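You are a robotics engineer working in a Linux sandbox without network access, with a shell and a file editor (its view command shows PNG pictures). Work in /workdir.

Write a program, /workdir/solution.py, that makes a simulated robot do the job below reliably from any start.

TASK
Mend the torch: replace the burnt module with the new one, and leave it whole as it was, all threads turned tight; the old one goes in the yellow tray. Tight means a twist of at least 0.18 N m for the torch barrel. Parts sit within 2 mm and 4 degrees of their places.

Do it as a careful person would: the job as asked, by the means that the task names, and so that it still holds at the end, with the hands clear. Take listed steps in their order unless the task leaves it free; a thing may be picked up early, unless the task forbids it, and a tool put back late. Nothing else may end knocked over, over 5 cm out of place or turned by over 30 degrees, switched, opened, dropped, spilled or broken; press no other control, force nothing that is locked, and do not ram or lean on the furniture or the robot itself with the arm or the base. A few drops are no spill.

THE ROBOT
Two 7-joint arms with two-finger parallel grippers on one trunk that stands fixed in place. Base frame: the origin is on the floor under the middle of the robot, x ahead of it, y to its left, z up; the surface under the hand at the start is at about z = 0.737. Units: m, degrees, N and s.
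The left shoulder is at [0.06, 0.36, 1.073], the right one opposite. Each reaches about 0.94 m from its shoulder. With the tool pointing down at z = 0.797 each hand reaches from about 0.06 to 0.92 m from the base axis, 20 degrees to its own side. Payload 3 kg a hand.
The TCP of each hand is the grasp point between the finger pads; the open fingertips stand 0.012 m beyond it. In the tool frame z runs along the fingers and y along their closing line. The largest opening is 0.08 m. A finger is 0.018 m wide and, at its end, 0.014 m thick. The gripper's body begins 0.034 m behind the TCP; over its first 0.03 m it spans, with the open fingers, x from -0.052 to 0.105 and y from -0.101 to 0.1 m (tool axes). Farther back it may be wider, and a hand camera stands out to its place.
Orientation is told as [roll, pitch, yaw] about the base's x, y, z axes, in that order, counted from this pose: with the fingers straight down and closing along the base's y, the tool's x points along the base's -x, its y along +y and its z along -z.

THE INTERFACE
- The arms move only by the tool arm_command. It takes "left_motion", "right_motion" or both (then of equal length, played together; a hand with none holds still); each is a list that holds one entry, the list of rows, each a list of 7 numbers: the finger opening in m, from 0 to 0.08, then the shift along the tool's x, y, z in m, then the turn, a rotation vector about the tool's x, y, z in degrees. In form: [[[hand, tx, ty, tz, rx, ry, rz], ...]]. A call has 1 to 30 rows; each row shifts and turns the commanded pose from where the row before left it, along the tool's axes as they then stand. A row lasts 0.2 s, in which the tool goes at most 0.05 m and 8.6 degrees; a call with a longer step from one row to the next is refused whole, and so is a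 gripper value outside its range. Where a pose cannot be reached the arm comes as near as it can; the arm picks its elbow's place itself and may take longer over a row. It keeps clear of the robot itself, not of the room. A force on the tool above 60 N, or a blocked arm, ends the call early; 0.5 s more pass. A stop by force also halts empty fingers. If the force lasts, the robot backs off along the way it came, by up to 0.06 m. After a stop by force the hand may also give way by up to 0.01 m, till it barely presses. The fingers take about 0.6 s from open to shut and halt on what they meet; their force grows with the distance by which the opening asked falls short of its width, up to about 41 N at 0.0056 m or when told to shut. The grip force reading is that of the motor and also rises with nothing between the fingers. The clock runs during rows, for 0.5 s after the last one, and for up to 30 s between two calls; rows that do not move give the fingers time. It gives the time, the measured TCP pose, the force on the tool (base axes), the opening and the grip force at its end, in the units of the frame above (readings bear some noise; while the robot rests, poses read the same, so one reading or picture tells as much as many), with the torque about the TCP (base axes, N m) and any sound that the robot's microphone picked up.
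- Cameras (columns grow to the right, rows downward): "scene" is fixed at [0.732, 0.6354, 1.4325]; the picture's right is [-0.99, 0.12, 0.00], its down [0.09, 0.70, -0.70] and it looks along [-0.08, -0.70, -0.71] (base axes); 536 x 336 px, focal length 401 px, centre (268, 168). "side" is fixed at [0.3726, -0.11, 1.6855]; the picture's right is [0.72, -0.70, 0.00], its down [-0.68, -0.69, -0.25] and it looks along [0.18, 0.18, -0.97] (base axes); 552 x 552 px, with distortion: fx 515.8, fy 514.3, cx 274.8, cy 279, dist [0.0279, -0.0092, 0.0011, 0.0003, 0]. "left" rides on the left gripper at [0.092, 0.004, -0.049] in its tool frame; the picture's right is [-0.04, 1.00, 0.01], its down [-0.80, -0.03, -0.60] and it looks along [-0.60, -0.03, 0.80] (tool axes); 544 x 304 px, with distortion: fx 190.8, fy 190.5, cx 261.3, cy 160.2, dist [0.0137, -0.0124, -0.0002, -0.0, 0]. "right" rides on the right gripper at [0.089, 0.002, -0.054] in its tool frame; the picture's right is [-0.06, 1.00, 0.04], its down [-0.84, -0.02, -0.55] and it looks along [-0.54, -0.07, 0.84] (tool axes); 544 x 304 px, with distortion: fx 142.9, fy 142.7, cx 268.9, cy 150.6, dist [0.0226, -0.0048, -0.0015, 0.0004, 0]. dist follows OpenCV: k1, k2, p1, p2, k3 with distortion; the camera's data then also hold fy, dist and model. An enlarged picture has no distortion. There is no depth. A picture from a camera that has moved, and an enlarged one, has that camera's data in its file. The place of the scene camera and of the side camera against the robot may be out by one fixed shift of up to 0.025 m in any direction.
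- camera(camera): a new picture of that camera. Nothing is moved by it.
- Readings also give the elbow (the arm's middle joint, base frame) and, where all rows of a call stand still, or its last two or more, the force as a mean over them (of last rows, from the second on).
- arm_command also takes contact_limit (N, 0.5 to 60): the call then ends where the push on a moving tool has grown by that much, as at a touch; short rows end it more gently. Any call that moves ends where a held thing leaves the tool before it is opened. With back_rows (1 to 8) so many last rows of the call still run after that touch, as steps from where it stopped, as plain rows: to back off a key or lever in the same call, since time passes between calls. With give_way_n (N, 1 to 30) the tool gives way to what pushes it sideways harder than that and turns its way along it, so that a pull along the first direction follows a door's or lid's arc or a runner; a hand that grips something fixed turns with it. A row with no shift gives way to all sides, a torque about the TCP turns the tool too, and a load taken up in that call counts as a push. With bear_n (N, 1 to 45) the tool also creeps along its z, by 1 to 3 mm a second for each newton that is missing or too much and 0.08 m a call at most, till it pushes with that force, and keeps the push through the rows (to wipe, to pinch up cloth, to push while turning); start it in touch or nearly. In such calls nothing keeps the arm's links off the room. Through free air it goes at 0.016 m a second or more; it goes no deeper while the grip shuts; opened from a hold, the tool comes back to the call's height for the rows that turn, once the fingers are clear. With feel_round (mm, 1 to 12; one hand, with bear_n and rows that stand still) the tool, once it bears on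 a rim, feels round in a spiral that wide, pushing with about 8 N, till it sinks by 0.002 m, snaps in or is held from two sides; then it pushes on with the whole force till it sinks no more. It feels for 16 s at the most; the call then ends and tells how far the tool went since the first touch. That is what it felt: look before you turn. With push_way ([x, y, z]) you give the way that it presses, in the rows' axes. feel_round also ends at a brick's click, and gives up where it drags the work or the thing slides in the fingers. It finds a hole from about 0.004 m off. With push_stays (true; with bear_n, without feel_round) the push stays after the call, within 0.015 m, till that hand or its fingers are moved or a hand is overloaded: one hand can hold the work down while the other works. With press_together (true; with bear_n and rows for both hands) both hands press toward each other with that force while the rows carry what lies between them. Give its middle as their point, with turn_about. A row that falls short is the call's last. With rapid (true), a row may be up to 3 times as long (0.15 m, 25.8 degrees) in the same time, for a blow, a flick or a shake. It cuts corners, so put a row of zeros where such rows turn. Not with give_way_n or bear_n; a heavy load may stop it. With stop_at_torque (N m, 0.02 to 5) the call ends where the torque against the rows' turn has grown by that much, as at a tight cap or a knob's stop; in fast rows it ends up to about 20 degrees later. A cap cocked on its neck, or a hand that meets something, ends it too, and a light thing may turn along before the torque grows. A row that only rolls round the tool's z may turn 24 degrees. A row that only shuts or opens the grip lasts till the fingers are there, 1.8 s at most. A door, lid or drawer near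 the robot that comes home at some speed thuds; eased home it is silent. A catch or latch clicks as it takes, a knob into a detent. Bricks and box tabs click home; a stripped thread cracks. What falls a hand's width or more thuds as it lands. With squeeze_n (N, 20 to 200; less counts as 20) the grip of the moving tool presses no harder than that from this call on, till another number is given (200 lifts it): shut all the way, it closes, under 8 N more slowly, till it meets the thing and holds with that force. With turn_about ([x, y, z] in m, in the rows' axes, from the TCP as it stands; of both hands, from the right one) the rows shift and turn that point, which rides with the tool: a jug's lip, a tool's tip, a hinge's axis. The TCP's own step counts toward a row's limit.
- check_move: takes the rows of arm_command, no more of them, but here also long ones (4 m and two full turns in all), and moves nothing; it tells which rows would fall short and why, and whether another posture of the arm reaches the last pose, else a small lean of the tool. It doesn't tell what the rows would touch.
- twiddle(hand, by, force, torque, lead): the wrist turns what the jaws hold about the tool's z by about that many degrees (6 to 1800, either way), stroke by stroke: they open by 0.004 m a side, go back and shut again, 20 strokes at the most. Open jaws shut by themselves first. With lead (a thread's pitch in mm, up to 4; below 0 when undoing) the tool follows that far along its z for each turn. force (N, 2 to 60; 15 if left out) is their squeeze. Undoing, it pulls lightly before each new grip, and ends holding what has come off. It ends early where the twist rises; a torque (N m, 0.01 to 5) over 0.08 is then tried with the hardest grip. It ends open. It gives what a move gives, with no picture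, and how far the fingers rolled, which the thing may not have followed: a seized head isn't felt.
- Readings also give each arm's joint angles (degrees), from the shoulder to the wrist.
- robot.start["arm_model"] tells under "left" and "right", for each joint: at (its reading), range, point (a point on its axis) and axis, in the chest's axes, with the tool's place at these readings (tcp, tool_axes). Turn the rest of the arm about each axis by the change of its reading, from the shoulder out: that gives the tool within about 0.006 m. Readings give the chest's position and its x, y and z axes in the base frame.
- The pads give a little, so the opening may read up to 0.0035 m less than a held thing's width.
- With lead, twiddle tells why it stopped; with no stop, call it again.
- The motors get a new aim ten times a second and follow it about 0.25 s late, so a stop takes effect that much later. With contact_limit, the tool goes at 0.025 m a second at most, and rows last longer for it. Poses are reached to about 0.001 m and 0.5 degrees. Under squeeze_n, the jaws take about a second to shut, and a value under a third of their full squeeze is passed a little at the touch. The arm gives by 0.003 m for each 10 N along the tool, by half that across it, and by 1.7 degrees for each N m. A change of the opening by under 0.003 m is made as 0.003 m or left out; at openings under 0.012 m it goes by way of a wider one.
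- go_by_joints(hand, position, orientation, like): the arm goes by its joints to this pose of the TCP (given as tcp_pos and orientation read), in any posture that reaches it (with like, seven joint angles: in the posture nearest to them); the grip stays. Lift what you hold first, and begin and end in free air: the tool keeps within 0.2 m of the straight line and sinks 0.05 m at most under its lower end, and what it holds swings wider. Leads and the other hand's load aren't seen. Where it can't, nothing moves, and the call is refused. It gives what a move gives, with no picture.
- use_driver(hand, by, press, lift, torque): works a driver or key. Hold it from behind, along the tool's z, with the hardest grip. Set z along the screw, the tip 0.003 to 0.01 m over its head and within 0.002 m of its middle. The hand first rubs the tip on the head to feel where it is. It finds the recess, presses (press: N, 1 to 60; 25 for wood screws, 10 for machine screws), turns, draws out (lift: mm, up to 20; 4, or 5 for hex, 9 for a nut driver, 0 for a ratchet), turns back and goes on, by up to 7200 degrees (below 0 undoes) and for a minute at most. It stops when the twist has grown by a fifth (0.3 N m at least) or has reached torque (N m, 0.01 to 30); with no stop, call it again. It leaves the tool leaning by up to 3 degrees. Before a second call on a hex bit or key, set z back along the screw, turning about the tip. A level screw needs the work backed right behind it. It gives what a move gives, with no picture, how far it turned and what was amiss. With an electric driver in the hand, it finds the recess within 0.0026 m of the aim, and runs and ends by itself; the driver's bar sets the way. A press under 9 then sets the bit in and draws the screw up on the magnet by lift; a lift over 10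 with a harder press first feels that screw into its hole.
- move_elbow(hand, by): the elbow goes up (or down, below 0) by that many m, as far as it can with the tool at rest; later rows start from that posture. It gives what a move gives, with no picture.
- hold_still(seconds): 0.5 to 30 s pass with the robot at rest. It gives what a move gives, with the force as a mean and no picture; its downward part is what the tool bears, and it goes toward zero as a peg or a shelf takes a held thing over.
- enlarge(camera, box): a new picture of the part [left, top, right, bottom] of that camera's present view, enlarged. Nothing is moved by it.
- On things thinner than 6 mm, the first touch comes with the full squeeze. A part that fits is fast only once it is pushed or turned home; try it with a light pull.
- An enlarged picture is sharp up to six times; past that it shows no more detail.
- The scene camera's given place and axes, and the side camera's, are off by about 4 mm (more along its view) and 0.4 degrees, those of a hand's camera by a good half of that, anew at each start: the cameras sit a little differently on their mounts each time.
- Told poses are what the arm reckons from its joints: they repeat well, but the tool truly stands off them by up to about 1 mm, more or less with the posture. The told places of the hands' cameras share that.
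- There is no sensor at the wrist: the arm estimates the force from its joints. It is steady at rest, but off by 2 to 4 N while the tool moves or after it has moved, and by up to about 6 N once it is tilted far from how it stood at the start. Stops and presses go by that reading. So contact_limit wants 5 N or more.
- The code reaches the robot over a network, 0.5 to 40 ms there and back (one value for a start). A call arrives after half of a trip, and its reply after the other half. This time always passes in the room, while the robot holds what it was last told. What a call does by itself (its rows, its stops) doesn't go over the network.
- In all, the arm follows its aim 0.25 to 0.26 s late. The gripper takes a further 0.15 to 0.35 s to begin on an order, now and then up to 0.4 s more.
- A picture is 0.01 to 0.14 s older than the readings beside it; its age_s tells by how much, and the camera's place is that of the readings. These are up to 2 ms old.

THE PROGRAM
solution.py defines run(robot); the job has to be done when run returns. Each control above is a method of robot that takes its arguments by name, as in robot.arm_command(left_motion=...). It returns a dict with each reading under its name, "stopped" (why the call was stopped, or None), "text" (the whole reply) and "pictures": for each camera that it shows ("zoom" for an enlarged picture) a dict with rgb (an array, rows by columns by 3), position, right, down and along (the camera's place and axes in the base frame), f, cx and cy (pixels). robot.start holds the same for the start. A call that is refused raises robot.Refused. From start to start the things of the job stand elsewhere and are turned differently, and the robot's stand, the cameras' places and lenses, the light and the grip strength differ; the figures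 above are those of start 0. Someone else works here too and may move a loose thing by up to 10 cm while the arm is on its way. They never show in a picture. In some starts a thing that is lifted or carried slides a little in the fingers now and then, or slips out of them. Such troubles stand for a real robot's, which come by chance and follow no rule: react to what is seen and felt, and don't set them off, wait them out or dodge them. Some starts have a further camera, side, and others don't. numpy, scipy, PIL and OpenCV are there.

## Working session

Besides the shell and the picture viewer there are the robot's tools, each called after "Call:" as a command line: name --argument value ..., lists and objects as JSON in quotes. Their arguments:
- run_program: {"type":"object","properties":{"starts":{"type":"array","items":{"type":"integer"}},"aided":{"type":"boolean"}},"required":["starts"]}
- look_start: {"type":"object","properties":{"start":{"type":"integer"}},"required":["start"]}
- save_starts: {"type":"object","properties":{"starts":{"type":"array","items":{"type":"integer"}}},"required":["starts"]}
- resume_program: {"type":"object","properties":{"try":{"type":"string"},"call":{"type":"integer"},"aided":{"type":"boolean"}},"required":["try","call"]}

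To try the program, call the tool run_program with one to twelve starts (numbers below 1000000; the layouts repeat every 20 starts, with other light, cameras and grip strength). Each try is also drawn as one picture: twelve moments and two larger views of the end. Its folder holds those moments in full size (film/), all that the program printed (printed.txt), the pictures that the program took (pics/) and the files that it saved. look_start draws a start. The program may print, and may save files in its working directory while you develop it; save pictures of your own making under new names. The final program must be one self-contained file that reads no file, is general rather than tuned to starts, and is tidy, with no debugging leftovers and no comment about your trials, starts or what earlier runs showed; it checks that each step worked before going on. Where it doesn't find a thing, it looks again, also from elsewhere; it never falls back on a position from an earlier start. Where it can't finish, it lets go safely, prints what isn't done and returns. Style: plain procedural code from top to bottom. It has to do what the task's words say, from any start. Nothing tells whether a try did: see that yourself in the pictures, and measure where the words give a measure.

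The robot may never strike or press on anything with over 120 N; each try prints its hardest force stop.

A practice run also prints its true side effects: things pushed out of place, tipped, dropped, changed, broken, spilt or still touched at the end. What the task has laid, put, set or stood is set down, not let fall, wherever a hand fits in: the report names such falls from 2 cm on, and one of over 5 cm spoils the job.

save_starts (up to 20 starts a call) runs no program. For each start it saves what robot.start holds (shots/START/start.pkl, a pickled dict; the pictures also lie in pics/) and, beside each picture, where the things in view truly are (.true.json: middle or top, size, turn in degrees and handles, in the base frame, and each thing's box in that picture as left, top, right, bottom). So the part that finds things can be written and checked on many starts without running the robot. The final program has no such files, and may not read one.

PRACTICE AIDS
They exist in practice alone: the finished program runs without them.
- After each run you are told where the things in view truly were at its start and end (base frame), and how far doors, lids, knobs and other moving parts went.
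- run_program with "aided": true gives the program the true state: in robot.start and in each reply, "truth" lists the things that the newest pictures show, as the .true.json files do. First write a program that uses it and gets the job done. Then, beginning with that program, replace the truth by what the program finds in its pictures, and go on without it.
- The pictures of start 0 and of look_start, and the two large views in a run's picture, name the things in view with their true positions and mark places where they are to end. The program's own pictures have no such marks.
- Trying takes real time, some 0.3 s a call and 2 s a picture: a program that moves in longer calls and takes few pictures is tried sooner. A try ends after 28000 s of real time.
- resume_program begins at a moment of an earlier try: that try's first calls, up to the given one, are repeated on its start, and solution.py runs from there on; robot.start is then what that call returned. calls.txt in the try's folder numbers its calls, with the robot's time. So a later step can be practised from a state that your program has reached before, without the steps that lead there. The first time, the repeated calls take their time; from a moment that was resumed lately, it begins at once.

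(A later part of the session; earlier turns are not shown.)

View /workdir/dev/m1.png

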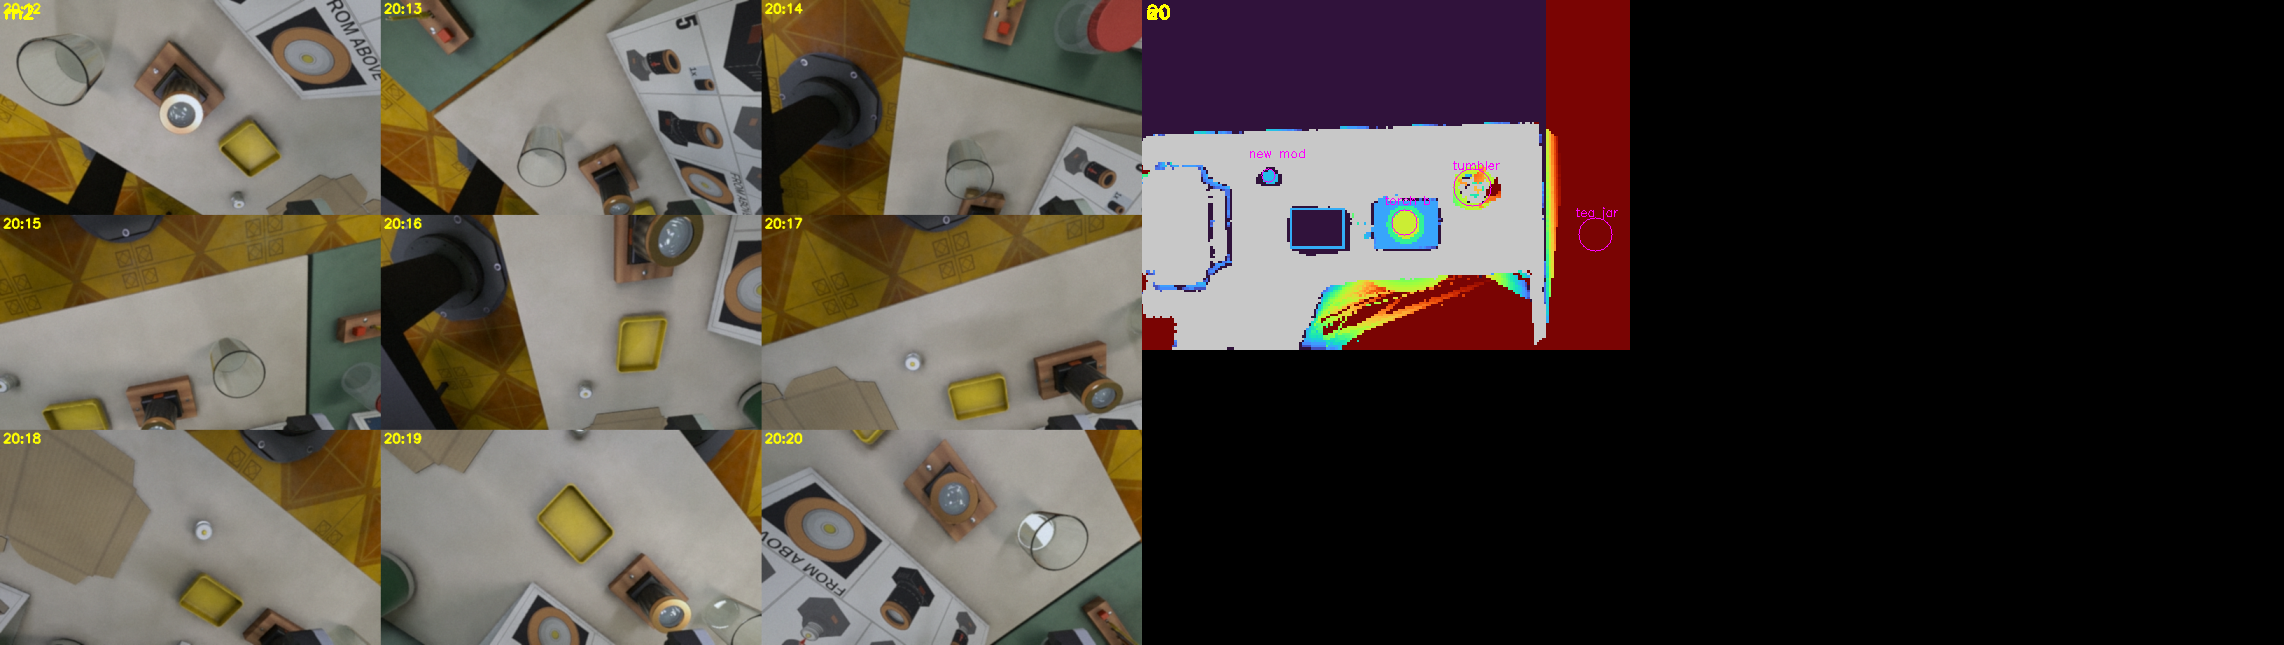

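Call:
run_program --starts '[24,27,28,29,6,19,21,22,3,5]' --aided true

```text
start 24: the program ran to its end; ended at 520 s after 305 calls; force stops 0; side effects: none; picture: runs/020_start24/film.png
truly, at the start (base frame, m): new module middle [0.39, -0.236, 0.744], turned -28.0 degrees; torch reflector middle [0.463, 0.007, 0.804], turned -97.0 degrees; torch lens middle [0.463, 0.007, 0.819], turned -97.0 degrees; torch barrel middle [0.463, 0.007, 0.8], turned -97.0 degrees; burnt module middle [0.463, 0.007, 0.786], turned -97.0 degrees; yellow tray top [0.354, -0.073, 0.735], turned 146.0 degrees; tumbler middle [0.562, 0.355, 0.777], turned -140.0 degrees; flat brown box lid flap middle [0.408, -0.376, 0.732], turned to 0.0 degrees (shut 90.0, open 0.0); flat brown box lid middle [0.398, -0.469, 0.732], turned to 0.0 degrees (shut 90.0, open 0.0); flat brown box right lid wing middle [0.506, -0.479, 0.732], turned to 0.0 degrees (shut 90.0, open 0.0); leaflet middle [0.636, -0.039, 0.863], turned -96.0 degrees; flat brown box left lid wing middle [0.29, -0.453, 0.732], turned to 0.0 degrees (shut 90.0, open 0.0); yellow tray middle [0.354, -0.073, 0.742], turned 146.0 degrees; torch case middle [0.463, 0.007, 0.758], turned -97.0 degrees; tea jar middle [0.736, -0.394, 0.781], turned -27.0 degrees; flat brown box back wall middle [0.386, -0.566, 0.732], turned to -0.0 degrees (shut 90.0, open 0.0)
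truly, at the end (base frame, m): new module middle [0.463, 0.007, 0.786], turned -3.0 degrees; torch reflector middle [0.463, 0.007, 0.804], turned -96.0 degrees; torch lens middle [0.462, 0.007, 0.819], turned -96.0 degrees; torch barrel middle [0.463, 0.007, 0.8], turned 72.0 degrees; burnt module middle [0.354, -0.076, 0.748], turned -22.0 degrees; yellow tray top [0.354, -0.073, 0.735], turned 146.0 degrees; leaflet middle [0.636, -0.039, 0.863], turned -96.0 degrees; torch case middle [0.463, 0.007, 0.758], turned -96.0 degrees; yellow tray middle [0.354, -0.073, 0.742], turned 146.0 degrees; flat brown box back wall middle [0.386, -0.566, 0.732], turned to -0.0 degrees (shut 90.0, open 0.0); flat brown box left back ear middle [0.269, -0.553, 0.732], turned to 0.0 degrees (shut 90.0, open 0.0); flat brown box lid middle [0.398, -0.469, 0.732], turned to 0.0 degrees (shut 90.0, open 0.0); flat brown box middle [0.374, -0.669, 0.732], turned -7.0 degrees; flat brown box left lid wing middle [0.29, -0.453, 0.732], turned to 0.0 degrees (shut 90.0, open 0.0); flat brown box left side middle [0.257, -0.655, 0.732], turned to 0.0 degrees (shut 90.0, open 0.0); flat brown box right back ear middle [0.503, -0.581, 0.732], turned to 0.0 degrees (shut 90.0, open 0.0)
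truly, parts that move: flat brown box lid flap turns from 90 (shut) to 0 (open) degrees: 0 at the start, 0 to 0 on the way, 0 at the end; flat brown box lid turns from 90 (shut) to 0 (open) degrees: 0 at the start, 0 to 0 on the way, 0 at the end; flat brown box right lid wing turns from 90 (shut) to 0 (open) degrees: 0 at the start, 0 to 0 on the way, 0 at the end; flat brown box left lid wing turns from 90 (shut) to 0 (open) degrees: 0 at the start, 0 to 0 on the way, 0 at the end; flat brown box back wall turns from 90 (shut) to 0 (open) degrees: -0 at the start, -0 to -0 on the way, -0 at the end; flat brown box right back ear turns from 90 (shut) to 0 (open) degrees: 0 at the start, 0 to 0 on the way, 0 at the end; flat brown box right side turns from 90 (shut) to 0 (open) degrees: 0 at the start, 0 to 0 on the way, 0 at the end; wire turns from 0 (shut) to 80 (open) degrees: -0 at the start, -0 to -0 on the way, -0 at the end
The torch is mended and the burnt module is in the tray.

start 27: the program ran to its end; ended at 712 s after 400 calls; force stops 0; side effects: none; picture: runs/020_start27/film.png
truly, at the start (base frame, m): new module middle [0.644, -0.107, 0.762], turned 35.0 degrees; torch reflector middle [0.684, 0.092, 0.829], turned -97.0 degrees; torch lens middle [0.684, 0.091, 0.847], turned -97.0 degrees; torch barrel middle [0.684, 0.091, 0.824], turned -97.0 degrees; burnt module middle [0.684, 0.092, 0.809], turned -97.0 degrees; yellow tray top [0.554, -0.093, 0.751], turned 86.0 degrees; tumbler middle [0.558, 0.177, 0.793], turned 6.0 degrees; torch case middle [0.684, 0.091, 0.778], turned -97.0 degrees; yellow tray middle [0.554, -0.093, 0.758], turned 86.0 degrees; flat brown box lid flap middle [0.629, -0.292, 0.748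], turned to 0.0 degrees (shut 90.0, open 0.0); flat brown box left lid wing middle [0.511, -0.369, 0.748], turned to 0.0 degrees (shut 90.0, open 0.0); flat brown box lid middle [0.619, -0.385, 0.748], turned to 0.0 degrees (shut 90.0, open 0.0); red lock peg middle [0.652, 0.463, 0.768], turned -97.0 degrees; leaflet middle [0.851, 0.03, 0.879], turned -91.0 degrees; plastic cup middle [0.846, -0.326, 0.812], turned 73.0 degrees; thick yellow wire middle [0.654, 0.491, 0.777], turned -97.0 degrees
truly, at the end (base frame, m): new module middle [0.684, 0.092, 0.809], turned 39.0 degrees; torch reflector middle [0.684, 0.091, 0.829], turned -111.0 degrees; torch lens middle [0.683, 0.091, 0.847], turned -113.0 degrees; torch barrel middle [0.684, 0.091, 0.824], turned -49.0 degrees; burnt module middle [0.554, -0.096, 0.766], turned -120.0 degrees; yellow tray top [0.554, -0.093, 0.751], turned 86.0 degrees; leaflet middle [0.851, 0.03, 0.879], turned -91.0 degrees; torch case middle [0.684, 0.091, 0.778], turned -96.0 degrees; tumbler middle [0.558, 0.177, 0.793], turned 6.0 degrees; flat brown box left side middle [0.478, -0.571, 0.748], turned to 0.0 degrees (shut 90.0, open 0.0); flat brown box left front ear middle [0.466, -0.676, 0.748], turned to -0.0 degrees (shut 90.0, open 0.0); flat brown box left back ear middle [0.49, -0.469, 0.748], turned to 0.0 degrees (shut 90.0, open 0.0); yellow tray middle [0.554, -0.093, 0.758], turned 86.0 degrees; flat brown box middle [0.595, -0.584, 0.748], turned -7.0 degrees; flat brown box left lid wing middle [0.511, -0.369, 0.748], turned to 0.0 degrees (shut 90.0, open 0.0)
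truly, parts that move: flat brown box lid flap turns from 90 (shut) to 0 (open) degrees: 0 at the start, 0 to 0 on the way, 0 at the end; flat brown box left lid wing turns from 90 (shut) to 0 (open) degrees: 0 at the start, 0 to 0 on the way, 0 at the end; flat brown box lid turns from 90 (shut) to 0 (open) degrees: 0 at the start, 0 to 0 on the way, 0 at the end; flat brown box left side turns from 90 (shut) to 0 (open) degrees: 0 at the start, 0 to 0 on the way, 0 at the end; flat brown box left front ear turns from 90 (shut) to 0 (open) degrees: -0 at the start, -0 to -0 on the way, -0 at the end; flat brown box left back ear turns from 90 (shut) to 0 (open) degrees: 0 at the start, 0 to 0 on the way, 0 at the end; wire turns from 0 (shut) to 80 (open) degrees: 0 at the start, 0 to 0 on the way, 0 at the end; wire turns from 0 (shut) to 80 (open) degrees: 0 at the start, 0 to 0 on the way, 0 at the end
Trouble: stopped in row 6 (left hand): the held thing left the tool; the comman
The torch is mended and the burnt module is in the tray.

start 28: the program ran to its end; ended at 651 s after 427 calls; force stops 0; side effects: none; picture: runs/020_start28/film.png
truly, at the start (base frame, m): new module middle [0.431, -0.017, 0.76], turned 180.0 degrees; torch reflector middle [0.442, 0.073, 0.823], turned -89.0 degrees; torch lens middle [0.442, 0.073, 0.84], turned -89.0 degrees; torch barrel middle [0.442, 0.073, 0.819], turned -89.0 degrees; burnt module middle [0.442, 0.073, 0.804], turned -89.0 degrees; yellow tray top [0.327, -0.07, 0.751], turned -44.0 degrees; tumbler middle [0.612, -0.284, 0.793], turned -13.0 degrees; flat brown box right lid wing middle [0.547, -0.404, 0.748], turned to 0.0 degrees (shut 90.0, open 0.0); flat brown box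 lid flap middle [0.438, -0.314, 0.748], turned to 0.0 degrees (shut 90.0, open 0.0); red lock peg middle [0.363, 0.436, 0.768], turned -89.0 degrees; leaflet middle [0.709, 0.043, 0.879], turned -92.0 degrees; flat brown box lid middle [0.439, -0.408, 0.748], turned to 0.0 degrees (shut 90.0, open 0.0); flat brown box right back ear middle [0.558, -0.505, 0.748], turned to 0.0 degrees (shut 90.0, open 0.0); torch case middle [0.442, 0.073, 0.776], turned -89.0 degrees; flat brown box back wall middle [0.44, -0.506, 0.748], turned to -0.0 degrees (shut 90.0, open 0.0); flat brown box left lid wing middle [0.33, -0.406, 0.748], turned to 0.0 degrees (shut 90.0, open 0.0)
truly, at the end (base frame, m): new module middle [0.442, 0.073, 0.804], turned -110.0 degrees; torch reflector middle [0.443, 0.073, 0.823], turned 32.0 degrees; torch lens middle [0.443, 0.073, 0.84], turned 33.0 degrees; torch barrel middle [0.442, 0.073, 0.819], turned 64.0 degrees; burnt module middle [0.301, -0.099, 0.764], turned 157.0 degrees; yellow tray top [0.298, -0.102, 0.751], turned -17.0 degrees; torch case middle [0.442, 0.073, 0.776], turned -88.0 degrees; leaflet middle [0.709, 0.043, 0.879], turned -92.0 degrees; flat brown box left side middle [0.323, -0.611, 0.748], turned to 0.0 degrees (shut 90.0, open 0.0); flat brown box left back ear middle [0.322, -0.508, 0.748], turned to 0.0 degrees (shut 90.0, open 0.0); flat brown box middle [0.442, -0.609, 0.748], turned 1.0 degrees; flat brown box back wall middle [0.44, -0.506, 0.748], turned to -0.0 degrees (shut 90.0, open 0.0); flat brown box left lid wing middle [0.33, -0.406, 0.748], turned to 0.0 degrees (shut 90.0, open 0.0); yellow tray middle [0.298, -0.102, 0.757], turned -17.0 degrees; flat brown box left front ear middle [0.325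, -0.716, 0.748], turned to -0.0 degrees (shut 90.0, open 0.0); flat brown box lid middle [0.439, -0.408, 0.748], turned to 0.0 degrees (shut 90.0, open 0.0)
truly, parts that move: flat brown box right lid wing turns from 90 (shut) to 0 (open) degrees: 0 at the start, 0 to 0 on the way, 0 at the end; flat brown box lid flap turns from 90 (shut) to 0 (open) degrees: 0 at the start, 0 to 0 on the way, 0 at the end; flat brown box lid turns from 90 (shut) to 0 (open) degrees: 0 at the start, 0 to 0 on the way, 0 at the end; flat brown box right back ear turns from 90 (shut) to 0 (open) degrees: 0 at the start, 0 to 0 on the way, 0 at the end; flat brown box back wall turns from 90 (shut) to 0 (open) degrees: -0 at the start, -0 to -0 on the way, -0 at the end; flat brown box left lid wing turns from 90 (shut) to 0 (open) degrees: 0 at the start, 0 to 0 on the way, 0 at the end; flat brown box left side turns from 90 (shut) to 0 (open) degrees: 0 at the start, 0 to 0 on the way, 0 at the end; flat brown box left back ear turns from 90 (shut) to 0 (open) degrees: 0 at the start, 0 to 0 on the way, 0 at the end
Trouble: the optics is not where it was
Trouble: stopped in row 9 (left hand): the held thing left the tool; the comman
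The torch is mended and the burnt module is in the tray.

start 29: the program ran to its end; ended at 475 s after 293 calls; force stops 0; side effects: none; picture: runs/020_start29/film.png
truly, at the start (base frame, m): new module middle [0.493, 0.013, 0.746], turned -25.0 degrees; torch reflector middle [0.583, 0.087, 0.814], turned -85.0 degrees; torch lens middle [0.583, 0.087, 0.832], turned -85.0 degrees; torch barrel middle [0.583, 0.087, 0.811], turned 176.0 degrees; yellow tray top [0.565, -0.095, 0.735], turned 48.0 degrees; tumbler middle [0.732, -0.24, 0.777], turned -34.0 degrees; flat brown box lid flap middle [0.605, -0.299, 0.733], turned to 0.0 degrees (shut 90.0, open 0.0); flat brown box lid middle [0.613, -0.392, 0.733], turned to 0.0 degrees (shut 90.0, open 0.0); flat brown box right lid wing middle [0.721, -0.381, 0.733], turned to 0.0 degrees (shut 90.0, open 0.0); yellow tray middle [0.565, -0.095, 0.743], turned 48.0 degrees; flat brown box left lid wing middle [0.505, -0.398, 0.733], turned to 0.0 degrees (shut 90.0, open 0.0); flat brown box back wall middle [0.621, -0.49, 0.733], turned to -0.0 degrees (shut 90.0, open 0.0); wire middle [0.478, 0.477, 0.814], turned to -0.0 degrees (shut 0.0, open 80.0); wire middle [0.476, 0.502, 0.814], turned to -0.0 degrees (shut 0.0, open 80.0); flat brown box right back ear middle [0.739, -0.481, 0.733], turned to 0.0 degrees (shut 90.0, open 0.0); flat brown box left back ear middle [0.504, -0.5, 0.733], turned to 0.0 degrees (shut 90.0, open 0.0)
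truly, at the end (base frame, m): new module middle [0.584, 0.088, 0.794], turned -65.0 degrees; torch reflector middle [0.584, 0.087, 0.814], turned -106.0 degrees; torch lens middle [0.583, 0.087, 0.832], turned -106.0 degrees; torch barrel middle [0.583, 0.087, 0.81], turned -176.0 degrees; burnt module middle [0.565, -0.095, 0.75], turned -107.0 degrees; yellow tray top [0.565, -0.095, 0.735], turned 48.0 degrees; torch case middle [0.583, 0.087, 0.763], turned -84.0 degrees; leaflet middle [0.788, 0.124, 0.864], turned -93.0 degrees; yellow tray middle [0.565, -0.095, 0.743], turned 48.0 degrees; flat brown box left back ear middle [0.504, -0.5, 0.733], turned to 0.0 degrees (shut 90.0, open 0.0); flat brown box left side middle [0.512, -0.603, 0.733], turned to 0.0 degrees (shut 90.0, open 0.0); flat brown box left lid wing middle [0.505, -0.398, 0.733], turned to 0.0 degrees (shut 90.0, open 0.0); flat brown box left front ear middle [0.521, -0.708, 0.733], turned to -0.0 degrees (shut 90.0, open 0.0)
truly, parts that move: flat brown box lid flap turns from 90 (shut) to 0 (open) degrees: 0 at the start, 0 to 0 on the way, 0 at the end; flat brown box lid turns from 90 (shut) to 0 (open) degrees: 0 at the start, 0 to 0 on the way, 0 at the end; flat brown box right lid wing turns from 90 (shut) to 0 (open) degrees: 0 at the start, 0 to 0 on the way, 0 at the end; flat brown box left lid wing turns from 90 (shut) to 0 (open) degrees: 0 at the start, 0 to 0 on the way, 0 at the end; flat brown box back wall turns from 90 (shut) to 0 (open) degrees: -0 at the start, -0 to -0 on the way, -0 at the end; wire turns from 0 (shut) to 80 (open) degrees: -0 at the start, -0 to -0 on the way, -0 at the end; wire turns from 0 (shut) to 80 (open) degrees: -0 at the start, -0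 to -0 on the way, -0 at the end; flat brown box right back ear turns from 90 (shut) to 0 (open) degrees: 0 at the start, 0 to 0 on the way, 0 at the end
The torch is mended and the burnt module is in the tray.

start 6: the program ran to its end; ended at 476 s after 290 calls; force stops 0; side effects: none; picture: runs/020_start6/film.png
truly, at the start (base frame, m): new module middle [0.47, -0.047, 0.744], turned 2.0 degrees; torch reflector middle [0.519, 0.051, 0.803], turned -84.0 degrees; torch lens middle [0.519, 0.051, 0.819], turned -84.0 degrees; torch barrel middle [0.519, 0.051, 0.799], turned -84.0 degrees; yellow tray top [0.402, -0.124, 0.734], turned 11.0 degrees; tumbler middle [0.594, -0.246, 0.776], turned -55.0 degrees; flat brown box lid flap middle [0.548, -0.335, 0.732], turned to 0.0 degrees (shut 90.0, open 0.0); wire middle [0.408, 0.439, 0.813], turned to -0.0 degrees (shut 0.0, open 80.0); wire middle [0.405, 0.464, 0.813], turned to -0.0 degrees (shut 0.0, open 80.0); wire middle [0.407, 0.439, 0.791], turned to 0.0 degrees (shut 0.0, open 80.0); torch case middle [0.519, 0.051, 0.758], turned -84.0 degrees; leaflet middle [0.744, 0.026, 0.863], turned -72.0 degrees; flat brown box lid middle [0.557, -0.428, 0.732], turned to 0.0 degrees (shut 90.0, open 0.0); yellow tray middle [0.402, -0.124, 0.741], turned 11.0 degrees; wire middle [0.405, 0.464, 0.791], turned to 0.0 degrees (shut 0.0, open 80.0); red lock peg middle [0.408, 0.414, 0.75], turned -84.0 degrees
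truly, at the end (base frame, m): new module middle [0.519, 0.051, 0.785], turned -69.0 degrees; torch reflector middle [0.519, 0.051, 0.803], turned -86.0 degrees; torch lens middle [0.519, 0.051, 0.819], turned -87.0 degrees; torch barrel middle [0.519, 0.051, 0.799], turned -114.0 degrees; burnt module middle [0.405, -0.125, 0.747], turned -141.0 degrees; yellow tray top [0.402, -0.124, 0.734], turned 11.0 degrees; torch case middle [0.519, 0.051, 0.758], turned -83.0 degrees; leaflet middle [0.744, 0.026, 0.863], turned -72.0 degrees; yellow tray middle [0.402, -0.124, 0.741], turned 11.0 degrees; flat brown box left back ear middle [0.45, -0.538, 0.732], turned to 0.0 degrees (shut 90.0, open 0.0); flat brown box left side middle [0.46, -0.64, 0.732], turned to 0.0 degrees (shut 90.0, open 0.0); flat brown box left lid wing middle [0.449, -0.436, 0.732], turned to 0.0 degrees (shut 90.0, open 0.0); tumbler middle [0.594, -0.246, 0.776], turned -55.0 degrees; flat brown box back wall middle [0.567, -0.526, 0.732], turned to -0.0 degrees (shut 90.0, open 0.0); flat brown box left front ear middle [0.47, -0.745, 0.732], turned to -0.0 degrees (shut 90.0, open 0.0); flat brown box middle [0.577, -0.628, 0.732], turned 6.0 degrees
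truly, parts that move: flat brown box lid flap turns from 90 (shut) to 0 (open) degrees: 0 at the start, 0 to 0 on the way, 0 at the end; wire turns from 0 (shut) to 80 (open) degrees: -0 at the start, -0 to -0 on the way, -0 at the end; wire turns from 0 (shut) to 80 (open) degrees: -0 at the start, -0 to -0 on the way, -0 at the end; wire turns from 0 (shut) to 80 (open) degrees: 0 at the start, 0 to 0 on the way, 0 at the end; flat brown box lid turns from 90 (shut) to 0 (open) degrees: 0 at the start, 0 to 0 on the way, 0 at the end; wire turns from 0 (shut) to 80 (open) degrees: 0 at the start, 0 to 0 on the way, 0 at the end; flat brown box left back ear turns from 90 (shut) to 0 (open) degrees: 0 at the start, 0 to 0 on the way, 0 at the end; flat brown box left side turns from 90 (shut) to 0 (open) degrees: 0 at the start, 0 to 0 on the way, 0 at the end
The torch is mended and the burnt module is in the tray.

start 19: the program ran to its end; ended at 1253 s after 877 calls; force stops 0; side effects: none; picture: runs/020_start19/film.png
truly, at the start (base frame, m): new module middle [0.563, 0.101, 0.761], turned -128.0 degrees; torch reflector middle [0.505, 0.113, 0.825], turned -95.0 degrees; torch lens middle [0.505, 0.113, 0.842], turned -95.0 degrees; torch barrel middle [0.505, 0.113, 0.823], turned -40.0 degrees; yellow tray top [0.364, 0.063, 0.751], turned -97.0 degrees; wire middle [0.464, 0.514, 0.832], turned to -0.0 degrees (shut 0.0, open 80.0); wire middle [0.466, 0.54, 0.832], turned to -0.0 degrees (shut 0.0, open 80.0); wire middle [0.468, 0.566, 0.832], turned to -0.0 degrees (shut 0.0, open 80.0); wire middle [0.47, 0.592, 0.832], turned to -0.0 degrees (shut 0.0, open 80.0); wire middle [0.468, 0.566, 0.81], turned to 0.0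 degrees (shut 0.0, open 80.0); tumbler middle [0.586, 0.504, 0.793], turned 122.0 degrees; thick yellow wire middle [0.462, 0.514, 0.775], turned -95.0 degrees; red lock peg middle [0.46, 0.488, 0.767], turned -95.0 degrees; wire middle [0.47, 0.592, 0.81], turned to 0.0 degrees (shut 0.0, open 80.0); wire middle [0.472, 0.618, 0.832], turned to -0.0 degrees (shut 0.0, open 80.0); thick grey wire middle [0.464, 0.54, 0.775], turned -95.0 degrees
truly, at the end (base frame, m): new module middle [0.563, 0.101, 0.761], turned -128.0 degrees; torch reflector middle [0.445, 0.253, 0.761], turned -94.0 degrees; torch lens middle [0.445, 0.254, 0.778], turned -94.0 degrees; torch barrel middle [0.485, -0.027, 0.777], turned -146.0 degrees; burnt module middle [0.35, 0.054, 0.765], turned -101.0 degrees; yellow tray top [0.365, 0.063, 0.751], turned -97.0 degrees; leaflet middle [0.745, 0.119, 0.879], turned -88.0 degrees; torch case middle [0.505, 0.113, 0.776], turned -95.0 degrees; flat brown box left side middle [0.323, -0.556, 0.748], turned to 0.0 degrees (shut 90.0, open 0.0); flat brown box middle [0.441, -0.565, 0.748], turned -5.0 degrees; flat brown box left back ear middle [0.331, -0.454, 0.748], turned to 0.0 degrees (shut 90.0, open 0.0); flat brown box left front ear middle [0.315, -0.661, 0.748], turned to -0.0 degrees (shut 90.0, open 0.0); yellow tray middle [0.365, 0.063, 0.759], turned -97.0 degrees; flat brown box front wall middle [0.433, -0.668, 0.748], turned to -0.0 degrees (shut 90.0, open 0.0); flat brown box back wall middle [0.449, -0.462, 0.748], turned to -0.0 degrees (shut 90.0, open 0.0); flat brown box wall top middle [0.431, -0.693, 0.748], turned to -0.0 degrees (shut 90.0, open 0.0)
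truly, parts that move: wire turns from 0 (shut) to 80 (open) degrees: -0 at the start, -0 to -0 on the way, -0 at the end; wire turns from 0 (shut) to 80 (open) degrees: -0 at the start, -0 to -0 on the way, -0 at the end; wire turns from 0 (shut) to 80 (open) degrees: -0 at the start, -0 to -0 on the way, -0 at the end; wire turns from 0 (shut) to 80 (open) degrees: -0 at the start, -0 to -0 on the way, -0 at the end; wire turns from 0 (shut) to 80 (open) degrees: 0 at the start, 0 to 0 on the way, 0 at the end; wire turns from 0 (shut) to 80 (open) degrees: 0 at the start, 0 to 0 on the way, 0 at the end; wire turns from 0 (shut) to 80 (open) degrees: -0 at the start, -0 to -0 on the way, -0 at the end; flat brown box left side turns from 90 (shut) to 0 (open) degrees: 0 at the start, 0 to 0 on the way, 0 at the end
Trouble: the new module is not where it was
Trouble: the new module is not where it was
Trouble: the new module is not where it was
Trouble: the new module is not where it was
Trouble: the new module is not where it was
Trouble: the new module is not where it was
Trouble: the new module is not where it was
Trouble: the new module is not where it was
Trouble: the new module is not where it was
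Trouble: the new module is not where it was
Not done: the torch is not mended.

start 21: the program ran to its end; ended at 513 s after 299 calls; force stops 0; side effects: none; picture: runs/020_start21/film.png
truly, at the start (base frame, m): new module middle [0.495, -0.078, 0.753], turned -49.0 degrees; torch reflector middle [0.436, 0.067, 0.818], turned -92.0 degrees; torch lens middle [0.436, 0.067, 0.836], turned -92.0 degrees; torch barrel middle [0.436, 0.067, 0.814], turned -92.0 degrees; yellow tray top [0.331, 0.05, 0.743], turned 180.0 degrees; red lock peg middle [0.376, 0.435, 0.76], turned -92.0 degrees; leaflet middle [0.644, -0.001, 0.872], turned -93.0 degrees; plastic cup middle [0.722, -0.364, 0.804], turned 126.0 degrees; torch case middle [0.436, 0.067, 0.769], turned -92.0 degrees; leaflet middle [0.71, 0.676, 0.872], turned -87.0 degrees; flat brown box lid flap middle [0.411, -0.319, 0.741], turned to 0.0 degrees (shut 90.0, open 0.0); flat brown box right lid wing middle [0.516, -0.414, 0.741], turned to 0.0 degrees (shut 90.0, open 0.0)
truly, at the end (base frame, m): new module middle [0.436, 0.068, 0.799], turned -60.0 degrees; torch reflector middle [0.436, 0.068, 0.818], turned -100.0 degrees; torch lens middle [0.436, 0.069, 0.836], turned -100.0 degrees; torch barrel middle [0.436, 0.067, 0.814], turned 78.0 degrees; burnt module middle [0.319, 0.05, 0.758], turned -72.0 degrees; yellow tray top [0.331, 0.05, 0.743], turned 180.0 degrees; torch case middle [0.436, 0.067, 0.769], turned -91.0 degrees; leaflet middle [0.644, -0.001, 0.872], turned -93.0 degrees; yellow tray middle [0.331, 0.05, 0.751], turned 180.0 degrees; flat brown box back wall middle [0.403, -0.51, 0.741], turned to -0.0 degrees (shut 90.0, open 0.0);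 flat brown box middle [0.399, -0.614, 0.741], turned -2.0 degrees; flat brown box left back ear middle [0.286, -0.506, 0.741], turned to 0.0 degrees (shut 90.0, open 0.0); flat brown box left side middle [0.281, -0.609, 0.741], turned to 0.0 degrees (shut 90.0, open 0.0); flat brown box lid middle [0.407, -0.412, 0.741], turned to 0.0 degrees (shut 90.0, open 0.0); flat brown box front wall middle [0.395, -0.717, 0.741], turned to -0.0 degrees (shut 90.0, open 0.0); flat brown box left lid wing middle [0.299, -0.405, 0.741], turned to 0.0 degrees (shut 90.0, open 0.0)
truly, parts that move: flat brown box lid flap turns from 90 (shut) to 0 (open) degrees: 0 at the start, 0 to 0 on the way, 0 at the end; flat brown box right lid wing turns from 90 (shut) to 0 (open) degrees: 0 at the start, 0 to 0 on the way, 0 at the end; flat brown box back wall turns from 90 (shut) to 0 (open) degrees: -0 at the start, -0 to -0 on the way, -0 at the end; flat brown box left back ear turns from 90 (shut) to 0 (open) degrees: 0 at the start, 0 to 0 on the way, 0 at the end; flat brown box left side turns from 90 (shut) to 0 (open) degrees: 0 at the start, 0 to 0 on the way, 0 at the end; flat brown box lid turns from 90 (shut) to 0 (open) degrees: 0 at the start, 0 to 0 on the way, 0 at the end; flat brown box front wall turns from 90 (shut) to 0 (open) degrees: -0 at the start, -0 to -0 on the way, -0 at the end; flat brown box left lid wing turns from 90 (shut) to 0 (open) degrees: 0 at the start, 0 to 0 on the way, 0 at the end
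The torch is mended and the burnt module is in the tray.

start 22: the program ran to its end; ended at 510 s after 296 calls; force stops 0; side effects: none; picture: runs/020_start22/film.png
truly, at the start (base frame, m): new module middle [0.462, -0.194, 0.749], turned -83.0 degrees; torch reflector middle [0.555, 0.093, 0.815], turned -96.0 degrees; torch lens middle [0.555, 0.093, 0.832], turned -96.0 degrees; torch barrel middle [0.555, 0.093, 0.81], turned -96.0 degrees; burnt module middle [0.555, 0.093, 0.795], turned -96.0 degrees; yellow tray top [0.433, 0.061, 0.738], turned -137.0 degrees; flat brown box lid flap middle [0.505, -0.29, 0.736], turned to 0.0 degrees (shut 90.0, open 0.0); tea jar middle [0.495, 0.294, 0.785], turned 145.0 degrees; leaflet middle [0.758, -0.054, 0.867], turned -86.0 degrees; flat brown box lid middle [0.495, -0.383, 0.736], turned to 0.0 degrees (shut 90.0, open 0.0); plastic cup middle [0.637, 0.3, 0.8], turned 115.0 degrees; flat brown box right lid wing middle [0.603, -0.392, 0.736], turned to 0.0 degrees (shut 90.0, open 0.0); flat brown box left lid wing middle [0.388, -0.369, 0.736], turned to 0.0 degrees (shut 90.0, open 0.0); red lock peg middle [0.519, 0.471, 0.754], turned -96.0 degrees; torch case middle [0.555, 0.093, 0.765], turned -96.0 degrees; thick yellow wire middle [0.521, 0.496, 0.762], turned -96.0 degrees
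truly, at the end (base frame, m): new module middle [0.555, 0.094, 0.795], turned -4.0 degrees; torch reflector middle [0.555, 0.094, 0.815], turned 173.0 degrees; torch lens middle [0.555, 0.094, 0.832], turned 174.0 degrees; torch barrel middle [0.555, 0.093, 0.81], turned -57.0 degrees; burnt module middle [0.43, 0.06, 0.753], turned -124.0 degrees; yellow tray top [0.434, 0.06, 0.738], turned -137.0 degrees; torch case middle [0.555, 0.093, 0.765], turned -95.0 degrees; leaflet middle [0.758, -0.054, 0.867], turned -86.0 degrees; yellow tray middle [0.434, 0.06, 0.745], turned -137.0 degrees; tea jar middle [0.495, 0.294, 0.785], turned 145.0 degrees; plastic cup middle [0.637, 0.3, 0.8], turned 115.0 degrees; flat brown box left side middle [0.357, -0.571, 0.736], turned to 0.0 degrees (shut 90.0, open 0.0); flat brown box left back ear middle [0.368, -0.469, 0.736], turned to 0.0 degrees (shut 90.0, open 0.0); flat brown box middle [0.474, -0.584, 0.736], turned -6.0 degrees; flat brown box left front ear middle [0.346, -0.676, 0.736], turned to -0.0 degrees (shut 90.0, open 0.0); flat brown box back wall middle [0.485, -0.481, 0.736], turned to -0.0 degrees (shut 90.0, open 0.0)
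truly, parts that move: flat brown box lid flap turns from 90 (shut) to 0 (open) degrees: 0 at the start, 0 to 0 on the way, 0 at the end; flat brown box lid turns from 90 (shut) to 0 (open) degrees: 0 at the start, 0 to 0 on the way, 0 at the end; flat brown box right lid wing turns from 90 (shut) to 0 (open) degrees: 0 at the start, 0 to 0 on the way, 0 at the end; flat brown box left lid wing turns from 90 (shut) to 0 (open) degrees: 0 at the start, 0 to 0 on the way, 0 at the end; flat brown box left side turns from 90 (shut) to 0 (open) degrees: 0 at the start, 0 to 0 on the way, 0 at the end; flat brown box left back ear turns from 90 (shut) to 0 (open) degrees: 0 at the start, 0 to 0 on the way, 0 at the end; flat brown box left front ear turns from 90 (shut) to 0 (open) degrees: -0 at the start, -0 to -0 on the way, -0 at the end; flat brown box back wall turns from 90 (shut) to 0 (open) degrees: -0 at the start, -0 to -0 on the way, -0 at the end
The torch is mended and the burnt module is in the tray.

start 3: the program ran to its end; ended at 1631 s after 1046 calls; force stops 0; side effects: hl case tipped; hl case was pushed out of place; picture: runs/020_start3/film.png
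truly, at the start (base frame, m): new module middle [0.508, -0.08, 0.748], turned 92.0 degrees; torch reflector middle [0.516, 0.059, 0.809], turned -90.0 degrees; torch lens middle [0.516, 0.059, 0.826], turned -90.0 degrees; torch barrel middle [0.516, 0.059, 0.805], turned -90.0 degrees; burnt module middle [0.516, 0.059, 0.791], turned -90.0 degrees; yellow tray top [0.41, 0.055, 0.738], turned 113.0 degrees; tumbler middle [0.515, 0.282, 0.78], turned -13.0 degrees; tea jar middle [0.752, -0.348, 0.785], turned -133.0 degrees; leaflet middle [0.701, 0.019, 0.867], turned -98.0 degrees; flat brown box lid flap middle [0.504, -0.328, 0.736], turned to 0.0 degrees (shut 90.0, open 0.0); torch case middle [0.516, 0.059, 0.763], turned -90.0 degrees; flat brown box right lid wing middle [0.612, -0.419, 0.736], turned to 0.0 degrees (shut 90.0, open 0.0); flat brown box lid middle [0.504, -0.422, 0.736], turned to 0.0 degrees (shut 90.0, open 0.0); yellow tray middle [0.41, 0.055, 0.744], turned 113.0 degrees; flat brown box left lid wing middle [0.396, -0.418, 0.736], turned to 0.0 degrees (shut 90.0, open 0.0); flat brown box right back ear middle [0.621, -0.521, 0.736], turned to 0.0 degrees (shut 90.0, open 0.0)
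truly, at the end (base frame, m): new module middle [0.508, -0.08, 0.748], turned 92.0 degrees; torch reflector middle [0.592, 0.052, 0.772], turned -100.0 degrees; torch lens middle [0.608, 0.051, 0.769], turned -99.0 degrees; torch barrel middle [0.588, 0.053, 0.776], turned -46.0 degrees; burnt module middle [0.571, 0.054, 0.776], turned -110.0 degrees; yellow tray top [0.41, 0.055, 0.738], turned 113.0 degrees; torch case middle [0.541, 0.058, 0.786], turned -97.0 degrees; leaflet middle [0.702, 0.019, 0.867], turned -98.0 degrees; yellow tray middle [0.41, 0.055, 0.744], turned 113.0 degrees; tumbler middle [0.515, 0.282, 0.78], turned -13.0 degrees; flat brown box left back ear middle [0.386, -0.52, 0.736], turned to 0.0 degrees (shut 90.0, open 0.0); flat brown box left side middle [0.385, -0.622, 0.736], turned to 0.0 degrees (shut 90.0, open 0.0); flat brown box left lid wing middle [0.396, -0.418, 0.736], turned to 0.0 degrees (shut 90.0, open 0.0); flat brown box back wall middle [0.504, -0.52, 0.736], turned to -0.0 degrees (shut 90.0, open 0.0); flat brown box middle [0.503, -0.623, 0.736], turned 0.0 degrees; flat brown box left front ear middle [0.385, -0.728, 0.736], turned to -0.0 degrees (shut 90.0, open 0.0)
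truly, parts that move: flat brown box lid flap turns from 90 (shut) to 0 (open) degrees: 0 at the start, 0 to 0 on the way, 0 at the end; flat brown box right lid wing turns from 90 (shut) to 0 (open) degrees: 0 at the start, 0 to 0 on the way, 0 at the end; flat brown box lid turns from 90 (shut) to 0 (open) degrees: 0 at the start, 0 to 0 on the way, 0 at the end; flat brown box left lid wing turns from 90 (shut) to 0 (open) degrees: 0 at the start, 0 to 0 on the way, 0 at the end; flat brown box right back ear turns from 90 (shut) to 0 (open) degrees: 0 at the start, 0 to 0 on the way, 0 at the end; flat brown box left back ear turns from 90 (shut) to 0 (open) degrees: 0 at the start, 0 to 0 on the way, 0 at the end; flat brown box left side turns from 90 (shut) to 0 (open) degrees: 0 at the start, 0 to 0 on the way, 0 at the end; flat brown box back wall turns from 90 (shut) to 0 (open) degrees: -0 at the start, -0 to -0 on the way, -0 at the end
Trouble: stopped in row 8 (left hand): the held thing left the tool; the comman
Trouble: stopped in row 9 (left hand): the held thing left the tool; the comman
Trouble: the barrel was not found
Trouble: the barrel was not found
Trouble: the lens was not found
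Trouble: the lens was not found
Trouble: the lens was not found
Trouble: the lens was not found
Trouble: the lens was not found
Trouble: the barrel was not found
Not done: the torch is not mended.

start 5: the program ran to its end; ended at 488 s after 294 calls; force stops 0; side effects: none; picture: runs/020_start5/film.png
truly, at the start (base frame, m): new module middle [0.388, 0.141, 0.76], turned -121.0 degrees; torch reflector middle [0.493, 0.186, 0.824], turned -86.0 degrees; torch lens middle [0.493, 0.186, 0.84], turned -86.0 degrees; torch barrel middle [0.493, 0.186, 0.819], turned -86.0 degrees; burnt module middle [0.493, 0.186, 0.805], turned -86.0 degrees; yellow tray top [0.492, -0.012, 0.75], turned -113.0 degrees; tumbler middle [0.416, 0.406, 0.792], turned -42.0 degrees; wire middle [0.391, 0.572, 0.841], turned to 0.0 degrees (shut 0.0, open 80.0); wire middle [0.392, 0.572, 0.816], turned to 0.0 degrees (shut 0.0, open 80.0); wire middle [0.389, 0.601, 0.841], turned to 0.0 degrees (shut 0.0, open 80.0); torch case middle [0.493, 0.186, 0.775], turned -86.0 degrees; red lock peg middle [0.396, 0.543, 0.768], turned -86.0 degrees; yellow tray middle [0.492, -0.012, 0.757], turned -113.0 degrees; wire middle [0.39, 0.601, 0.816], turned to 0.0 degrees (shut 0.0, open 80.0); thick yellow wire middle [0.393, 0.572, 0.778], turned -86.0 degrees; flat brown box lid flap middle [0.507, -0.2, 0.748], turned to 0.0 degrees (shut 90.0, open 0.0)
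truly, at the end (base frame, m): new module middle [0.493, 0.186, 0.805], turned 168.0 degrees; torch reflector middle [0.493, 0.186, 0.824], turned -108.0 degrees; torch lens middle [0.493, 0.186, 0.84], turned -107.0 degrees; torch barrel middle [0.493, 0.186, 0.819], turned 140.0 degrees; burnt module middle [0.489, -0.014, 0.764], turned -105.0 degrees; yellow tray top [0.492, -0.012, 0.75], turned -113.0 degrees; torch case middle [0.493, 0.186, 0.775], turned -86.0 degrees; leaflet middle [0.722, 0.184, 0.879], turned -77.0 degrees; flat brown box left front ear middle [0.415, -0.607, 0.748], turned to -0.0 degrees (shut 90.0, open 0.0); flat brown box left side middle [0.408, -0.502, 0.748], turned to 0.0 degrees (shut 90.0, open 0.0); tumbler middle [0.416, 0.406, 0.792], turned -42.0 degrees; yellow tray middle [0.492, -0.012, 0.757], turned -113.0 degrees; flat brown box left back ear middle [0.402, -0.4, 0.748], turned to 0.0 degrees (shut 90.0, open 0.0); flat brown box front wall middle [0.532, -0.598, 0.748], turned to -0.0 degrees (shut 90.0, open 0.0); flat brown box middle [0.526, -0.495, 0.748], turned 4.0 degrees; flat brown box wall top middle [0.534, -0.623, 0.748], turned to -0.0 degrees (shut 90.0, open 0.0)
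truly, parts that move: wire turns from 0 (shut) to 80 (open) degrees: 0 at the start, 0 to 0 on the way, 0 at the end; wire turns from 0 (shut) to 80 (open) degrees: 0 at the start, 0 to 0 on the way, 0 at the end; wire turns from 0 (shut) to 80 (open) degrees: 0 at the start, 0 to 0 on the way, 0 at the end; wire turns from 0 (shut) to 80 (open) degrees: 0 at the start, 0 to 0 on the way, 0 at the end; flat brown box lid flap turns from 90 (shut) to 0 (open) degrees: 0 at the start, 0 to 0 on the way, 0 at the end; wire turns from 0 (shut) to 80 (open) degrees: 0 at the start, 0 to 0 on the way, 0 at the end; wire turns from 0 (shut) to 80 (open) degrees: 0 at the start, 0 to 0 on the way, 0 at the end; flat brown box left front ear turns from 90 (shut) to 0 (open) degrees: -0 at the start, -0 to -0 on the way, -0 at the end
The torch is mended and the burnt module is in the tray.
```

```bash
cd /workdir; sed -n '15,48p' runs/020_start3/log.txt | cut -c1-170 | grep -v sweep; echo; grep -B4 -m1 PRINT runs/020_start19/log.txt | cut -c1-170; for s in 27 28; do echo; grep -B3 'PRINT Trouble' runs/020_start$s/log.txt | cut -c1-150; done
```

```text
  78   80.8 p026 measure v3 a1 new module sup 0.67 at [506.9 -80.1 15.3] tilt 0.4 | err [-1.1 -0.1 1.1] true tilt 0 
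  78   80.8 p026 look_round ['barrel', 'optics', 'new module', 'burnt module'] (4s)
  81   85.2 p027 measure v1 a1 barrel sup 0.80 at [515.5 58.1 71.7] tilt 0.2 home [-0.1 -0.4 0.5] | err [-0.5 -0.9 0.5] true tilt 0 
  83   87.5 p028 measure v1 a1 barrel sup 0.82 at [515.9 58.5 71.8] tilt 0.1 home [0.4 0.1 0.6] | err [-0.1 -0.5 0.6] true tilt 0 
 122  176.4 p028 shut_on barrel dw -0.2 
 125  178.0 p030 case_follows False 
 126  178.0 p031 measure v1 a7 HELD barrel sup 0.89 at [516.3 58.2 85.0] tilt 0.2 home [0.7 -0.3 13.8] | err [-0.7 0.2 -0.2] true tilt 0 
 126  178.0 p031 check_hold in hand [-0.9 -0.2 12.6] lean 0.1 
 128  178.0 p031 best_pose barrel [415.0 199.0 42.0] [0.0 0.0 0.0] unreach 0 
 129  180.7 p031 PRINT Trouble: stopped in row 8 (left hand): the held thing left the tool; the commanded pose is now the measured one
 131  180.7 p031 best_pose barrel [415.0 199.0 42.0] [0.0 0.0 0.0] unreach 0 
 132  184.0 p031 move carry top 158 end 67 
 163  216.6 p040 find_tray {'centre': array([0.405, 0.055]), 'yaw': 18, 'support': np.float64(0.8242401083786012)} true [[0.41, 0.055, 0.744], 113.0] 
 169  227.3 p043 measure v3 a1 barrel sup 0.72 at [516.0 58.1 77.0] tilt 0.2 home [0.5 -0.4 5.8] | err [0.0 -0.9 -0.2] true tilt 0 
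 178  241.8 p046 measure v3 a1 new module sup 0.81 at [507.3 -80.0 14.8] tilt 0.1 | err [-0.7 -0.0 0.6] true tilt 0 
 178  241.8 p046 look_round ['barrel', 'optics', 'new module', 'burnt module'] 
 181  246.2 p047 measure v1 a1 barrel sup 0.85 at [516.1 58.3 77.2] tilt 0.2 home [0.6 -0.1 6.0] | err [0.1 -0.7 -0.0] true tilt 0 
 183  249.5 p048 measure v1 a1 barrel sup 0.85 at [515.9 58.0 77.0] tilt 0.2 home [0.4 -0.5 5.8] | err [-0.1 -1.0 -0.2] true tilt 0 
 188  254.2 p048 shut_on barrel dw -0.2 
 191  255.8 p050 case_follows True 
 204  284.5 p050 PRINT Trouble: stopped in row 9 (left hand): the held thing left the tool; the commanded pose is now the measured one
 234  310.8 p059 find_tray {'centre': array([0.405, 0.055]), 'yaw': 18, 'support': np.float64(0.8272965162039877)} true [[0.41, 0.055, 0.744], 113.0] 
 242  325.6 p062 measure v3 a1 barrel sup 0.20 at [535.7 96.0 36.4] tilt 0.7 | err [-51.3 45.0 -5.8] true tilt 102 
 242  325.6 p062 measure v3 a120 barrel sup 0.25 at [521.6 90.6 23.5] tilt 103.9 | err [-65.4 39.6 -18.7] true tilt 102 
 250  339.3 p065 measure v3 a1 barrel sup 0.21 at [535.1 37.0 35.6] tilt 2.0 | err [-51.9 -14.0 -6.5] true tilt 102 
 250  339.3 p065 measure v3 a120 barrel sup 0.27 at [519.0 46.0 45.1] tilt 81.0 | err [-68.0 -5.0 2.9] true tilt 102 
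 256  349.9 p068 measure v3 a1 barrel sup 0.21 at [525.6 66.4 27.1] tilt 0.7 | err [-61.4 15.4 -15.1] true tilt 102 
 256  349.9 p068 measure v3 a120 barrel sup 0.29 at [520.7 62.3 15.0] tilt 103.2 home [5.2 3.8 -56.1] | err [-66.3 11.3 -27.1] true tilt 102 
 263  366.5 p071 measure v3 a1 barrel sup 0.37 at [588.9 50.0 39.0] tilt 93.1 | err [1.9 -1.0 -3.1] true tilt 102 
 263  366.5 p071 measure v3 a120 barrel sup 0.38 at [587.8 51.3 40.8] tilt 98.9 | err [0.8 0.3 -1.4] true tilt 102 

 209  288.7 p054 measure v3 a1 seat sup 0.52 at [505.0 113.1 42.6] tilt 0.0 home [-0.1 -0.3 -2.2] | err [0.0 0.1 15.2] true tilt 0 
 211  288.7 p054 best_pose new module [563.0 101.0 23.0] [0.0 0.0 -10.0] unreach 0 
 213  292.0 p055 measure v1 a1 new module sup 0.72 at [563.1 101.1 13.3] tilt 0.4 | err [0.1 0.1 0.9] true tilt 0 
 215  295.9 p056 measure v1 a1 new module sup 0.05 at [575.6 88.9 13.3] tilt 0.5 | err [12.6 -12.1 0.9] true tilt 0 
 215  295.9 p056 PRINT Trouble: the new module is not where it was

 125  171.6 p031 measure v1 a7 HELD barrel sup 0.91 at [684.3 93.1 92.4] tilt 0.1 home [-0.6 0.6 15.4] | err [0.3 1.1 1.3] true tilt 0 
 125  171.6 p031 check_hold in hand [0.6 0.7 10.3] lean -0.1 
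 127  171.6 p031 best_pose barrel [685.0 252.0 43.0] [0.0 -0.0 -20.0] unreach 2 
 128  174.0 p031 PRINT Trouble: stopped in row 6 (left hand): the held thing left the tool; the commanded pose is now the measured one

 144  204.3 p035 measure v3 a1 barrel sup 0.72 at [321.8 73.1 30.1] tilt 0.1 | err [-0.2 0.1 -0.4] true tilt 0 
 146  204.3 p035 best_pose optics [443.0 73.0 78.0] [0.0 0.0 -20.0] unreach 0 
 149  209.7 p036 measure v1 a1 optics sup 0.22 at [448.0 67.4 76.2] tilt 1.5 home [5.3 -5.7 -0.1] | err [5.0 -2.6 -2.3] true tilt 8 
 149  209.7 p036 PRINT Trouble: the optics is not where it was
--
 240  315.3 p064 measure v1 a7 HELD burnt module sup 0.78 at [441.5 72.1 78.4] tilt 0.4 home [-1.2 -0.9 20.5] | err [0.5 0.1 0.8] true tilt 0 
 240  315.3 p064 check_hold in hand [1.5 -0.2 7.9] lean 0.4 
 242  315.3 p064 best_pose burnt module [329.0 -71.0 26.0] [0.0 0.0 -118.0] unreach 0 
 244  318.9 p064 PRINT Trouble: stopped in row 9 (left hand): the held thing left the tool; the commanded pose is now the measured one
```

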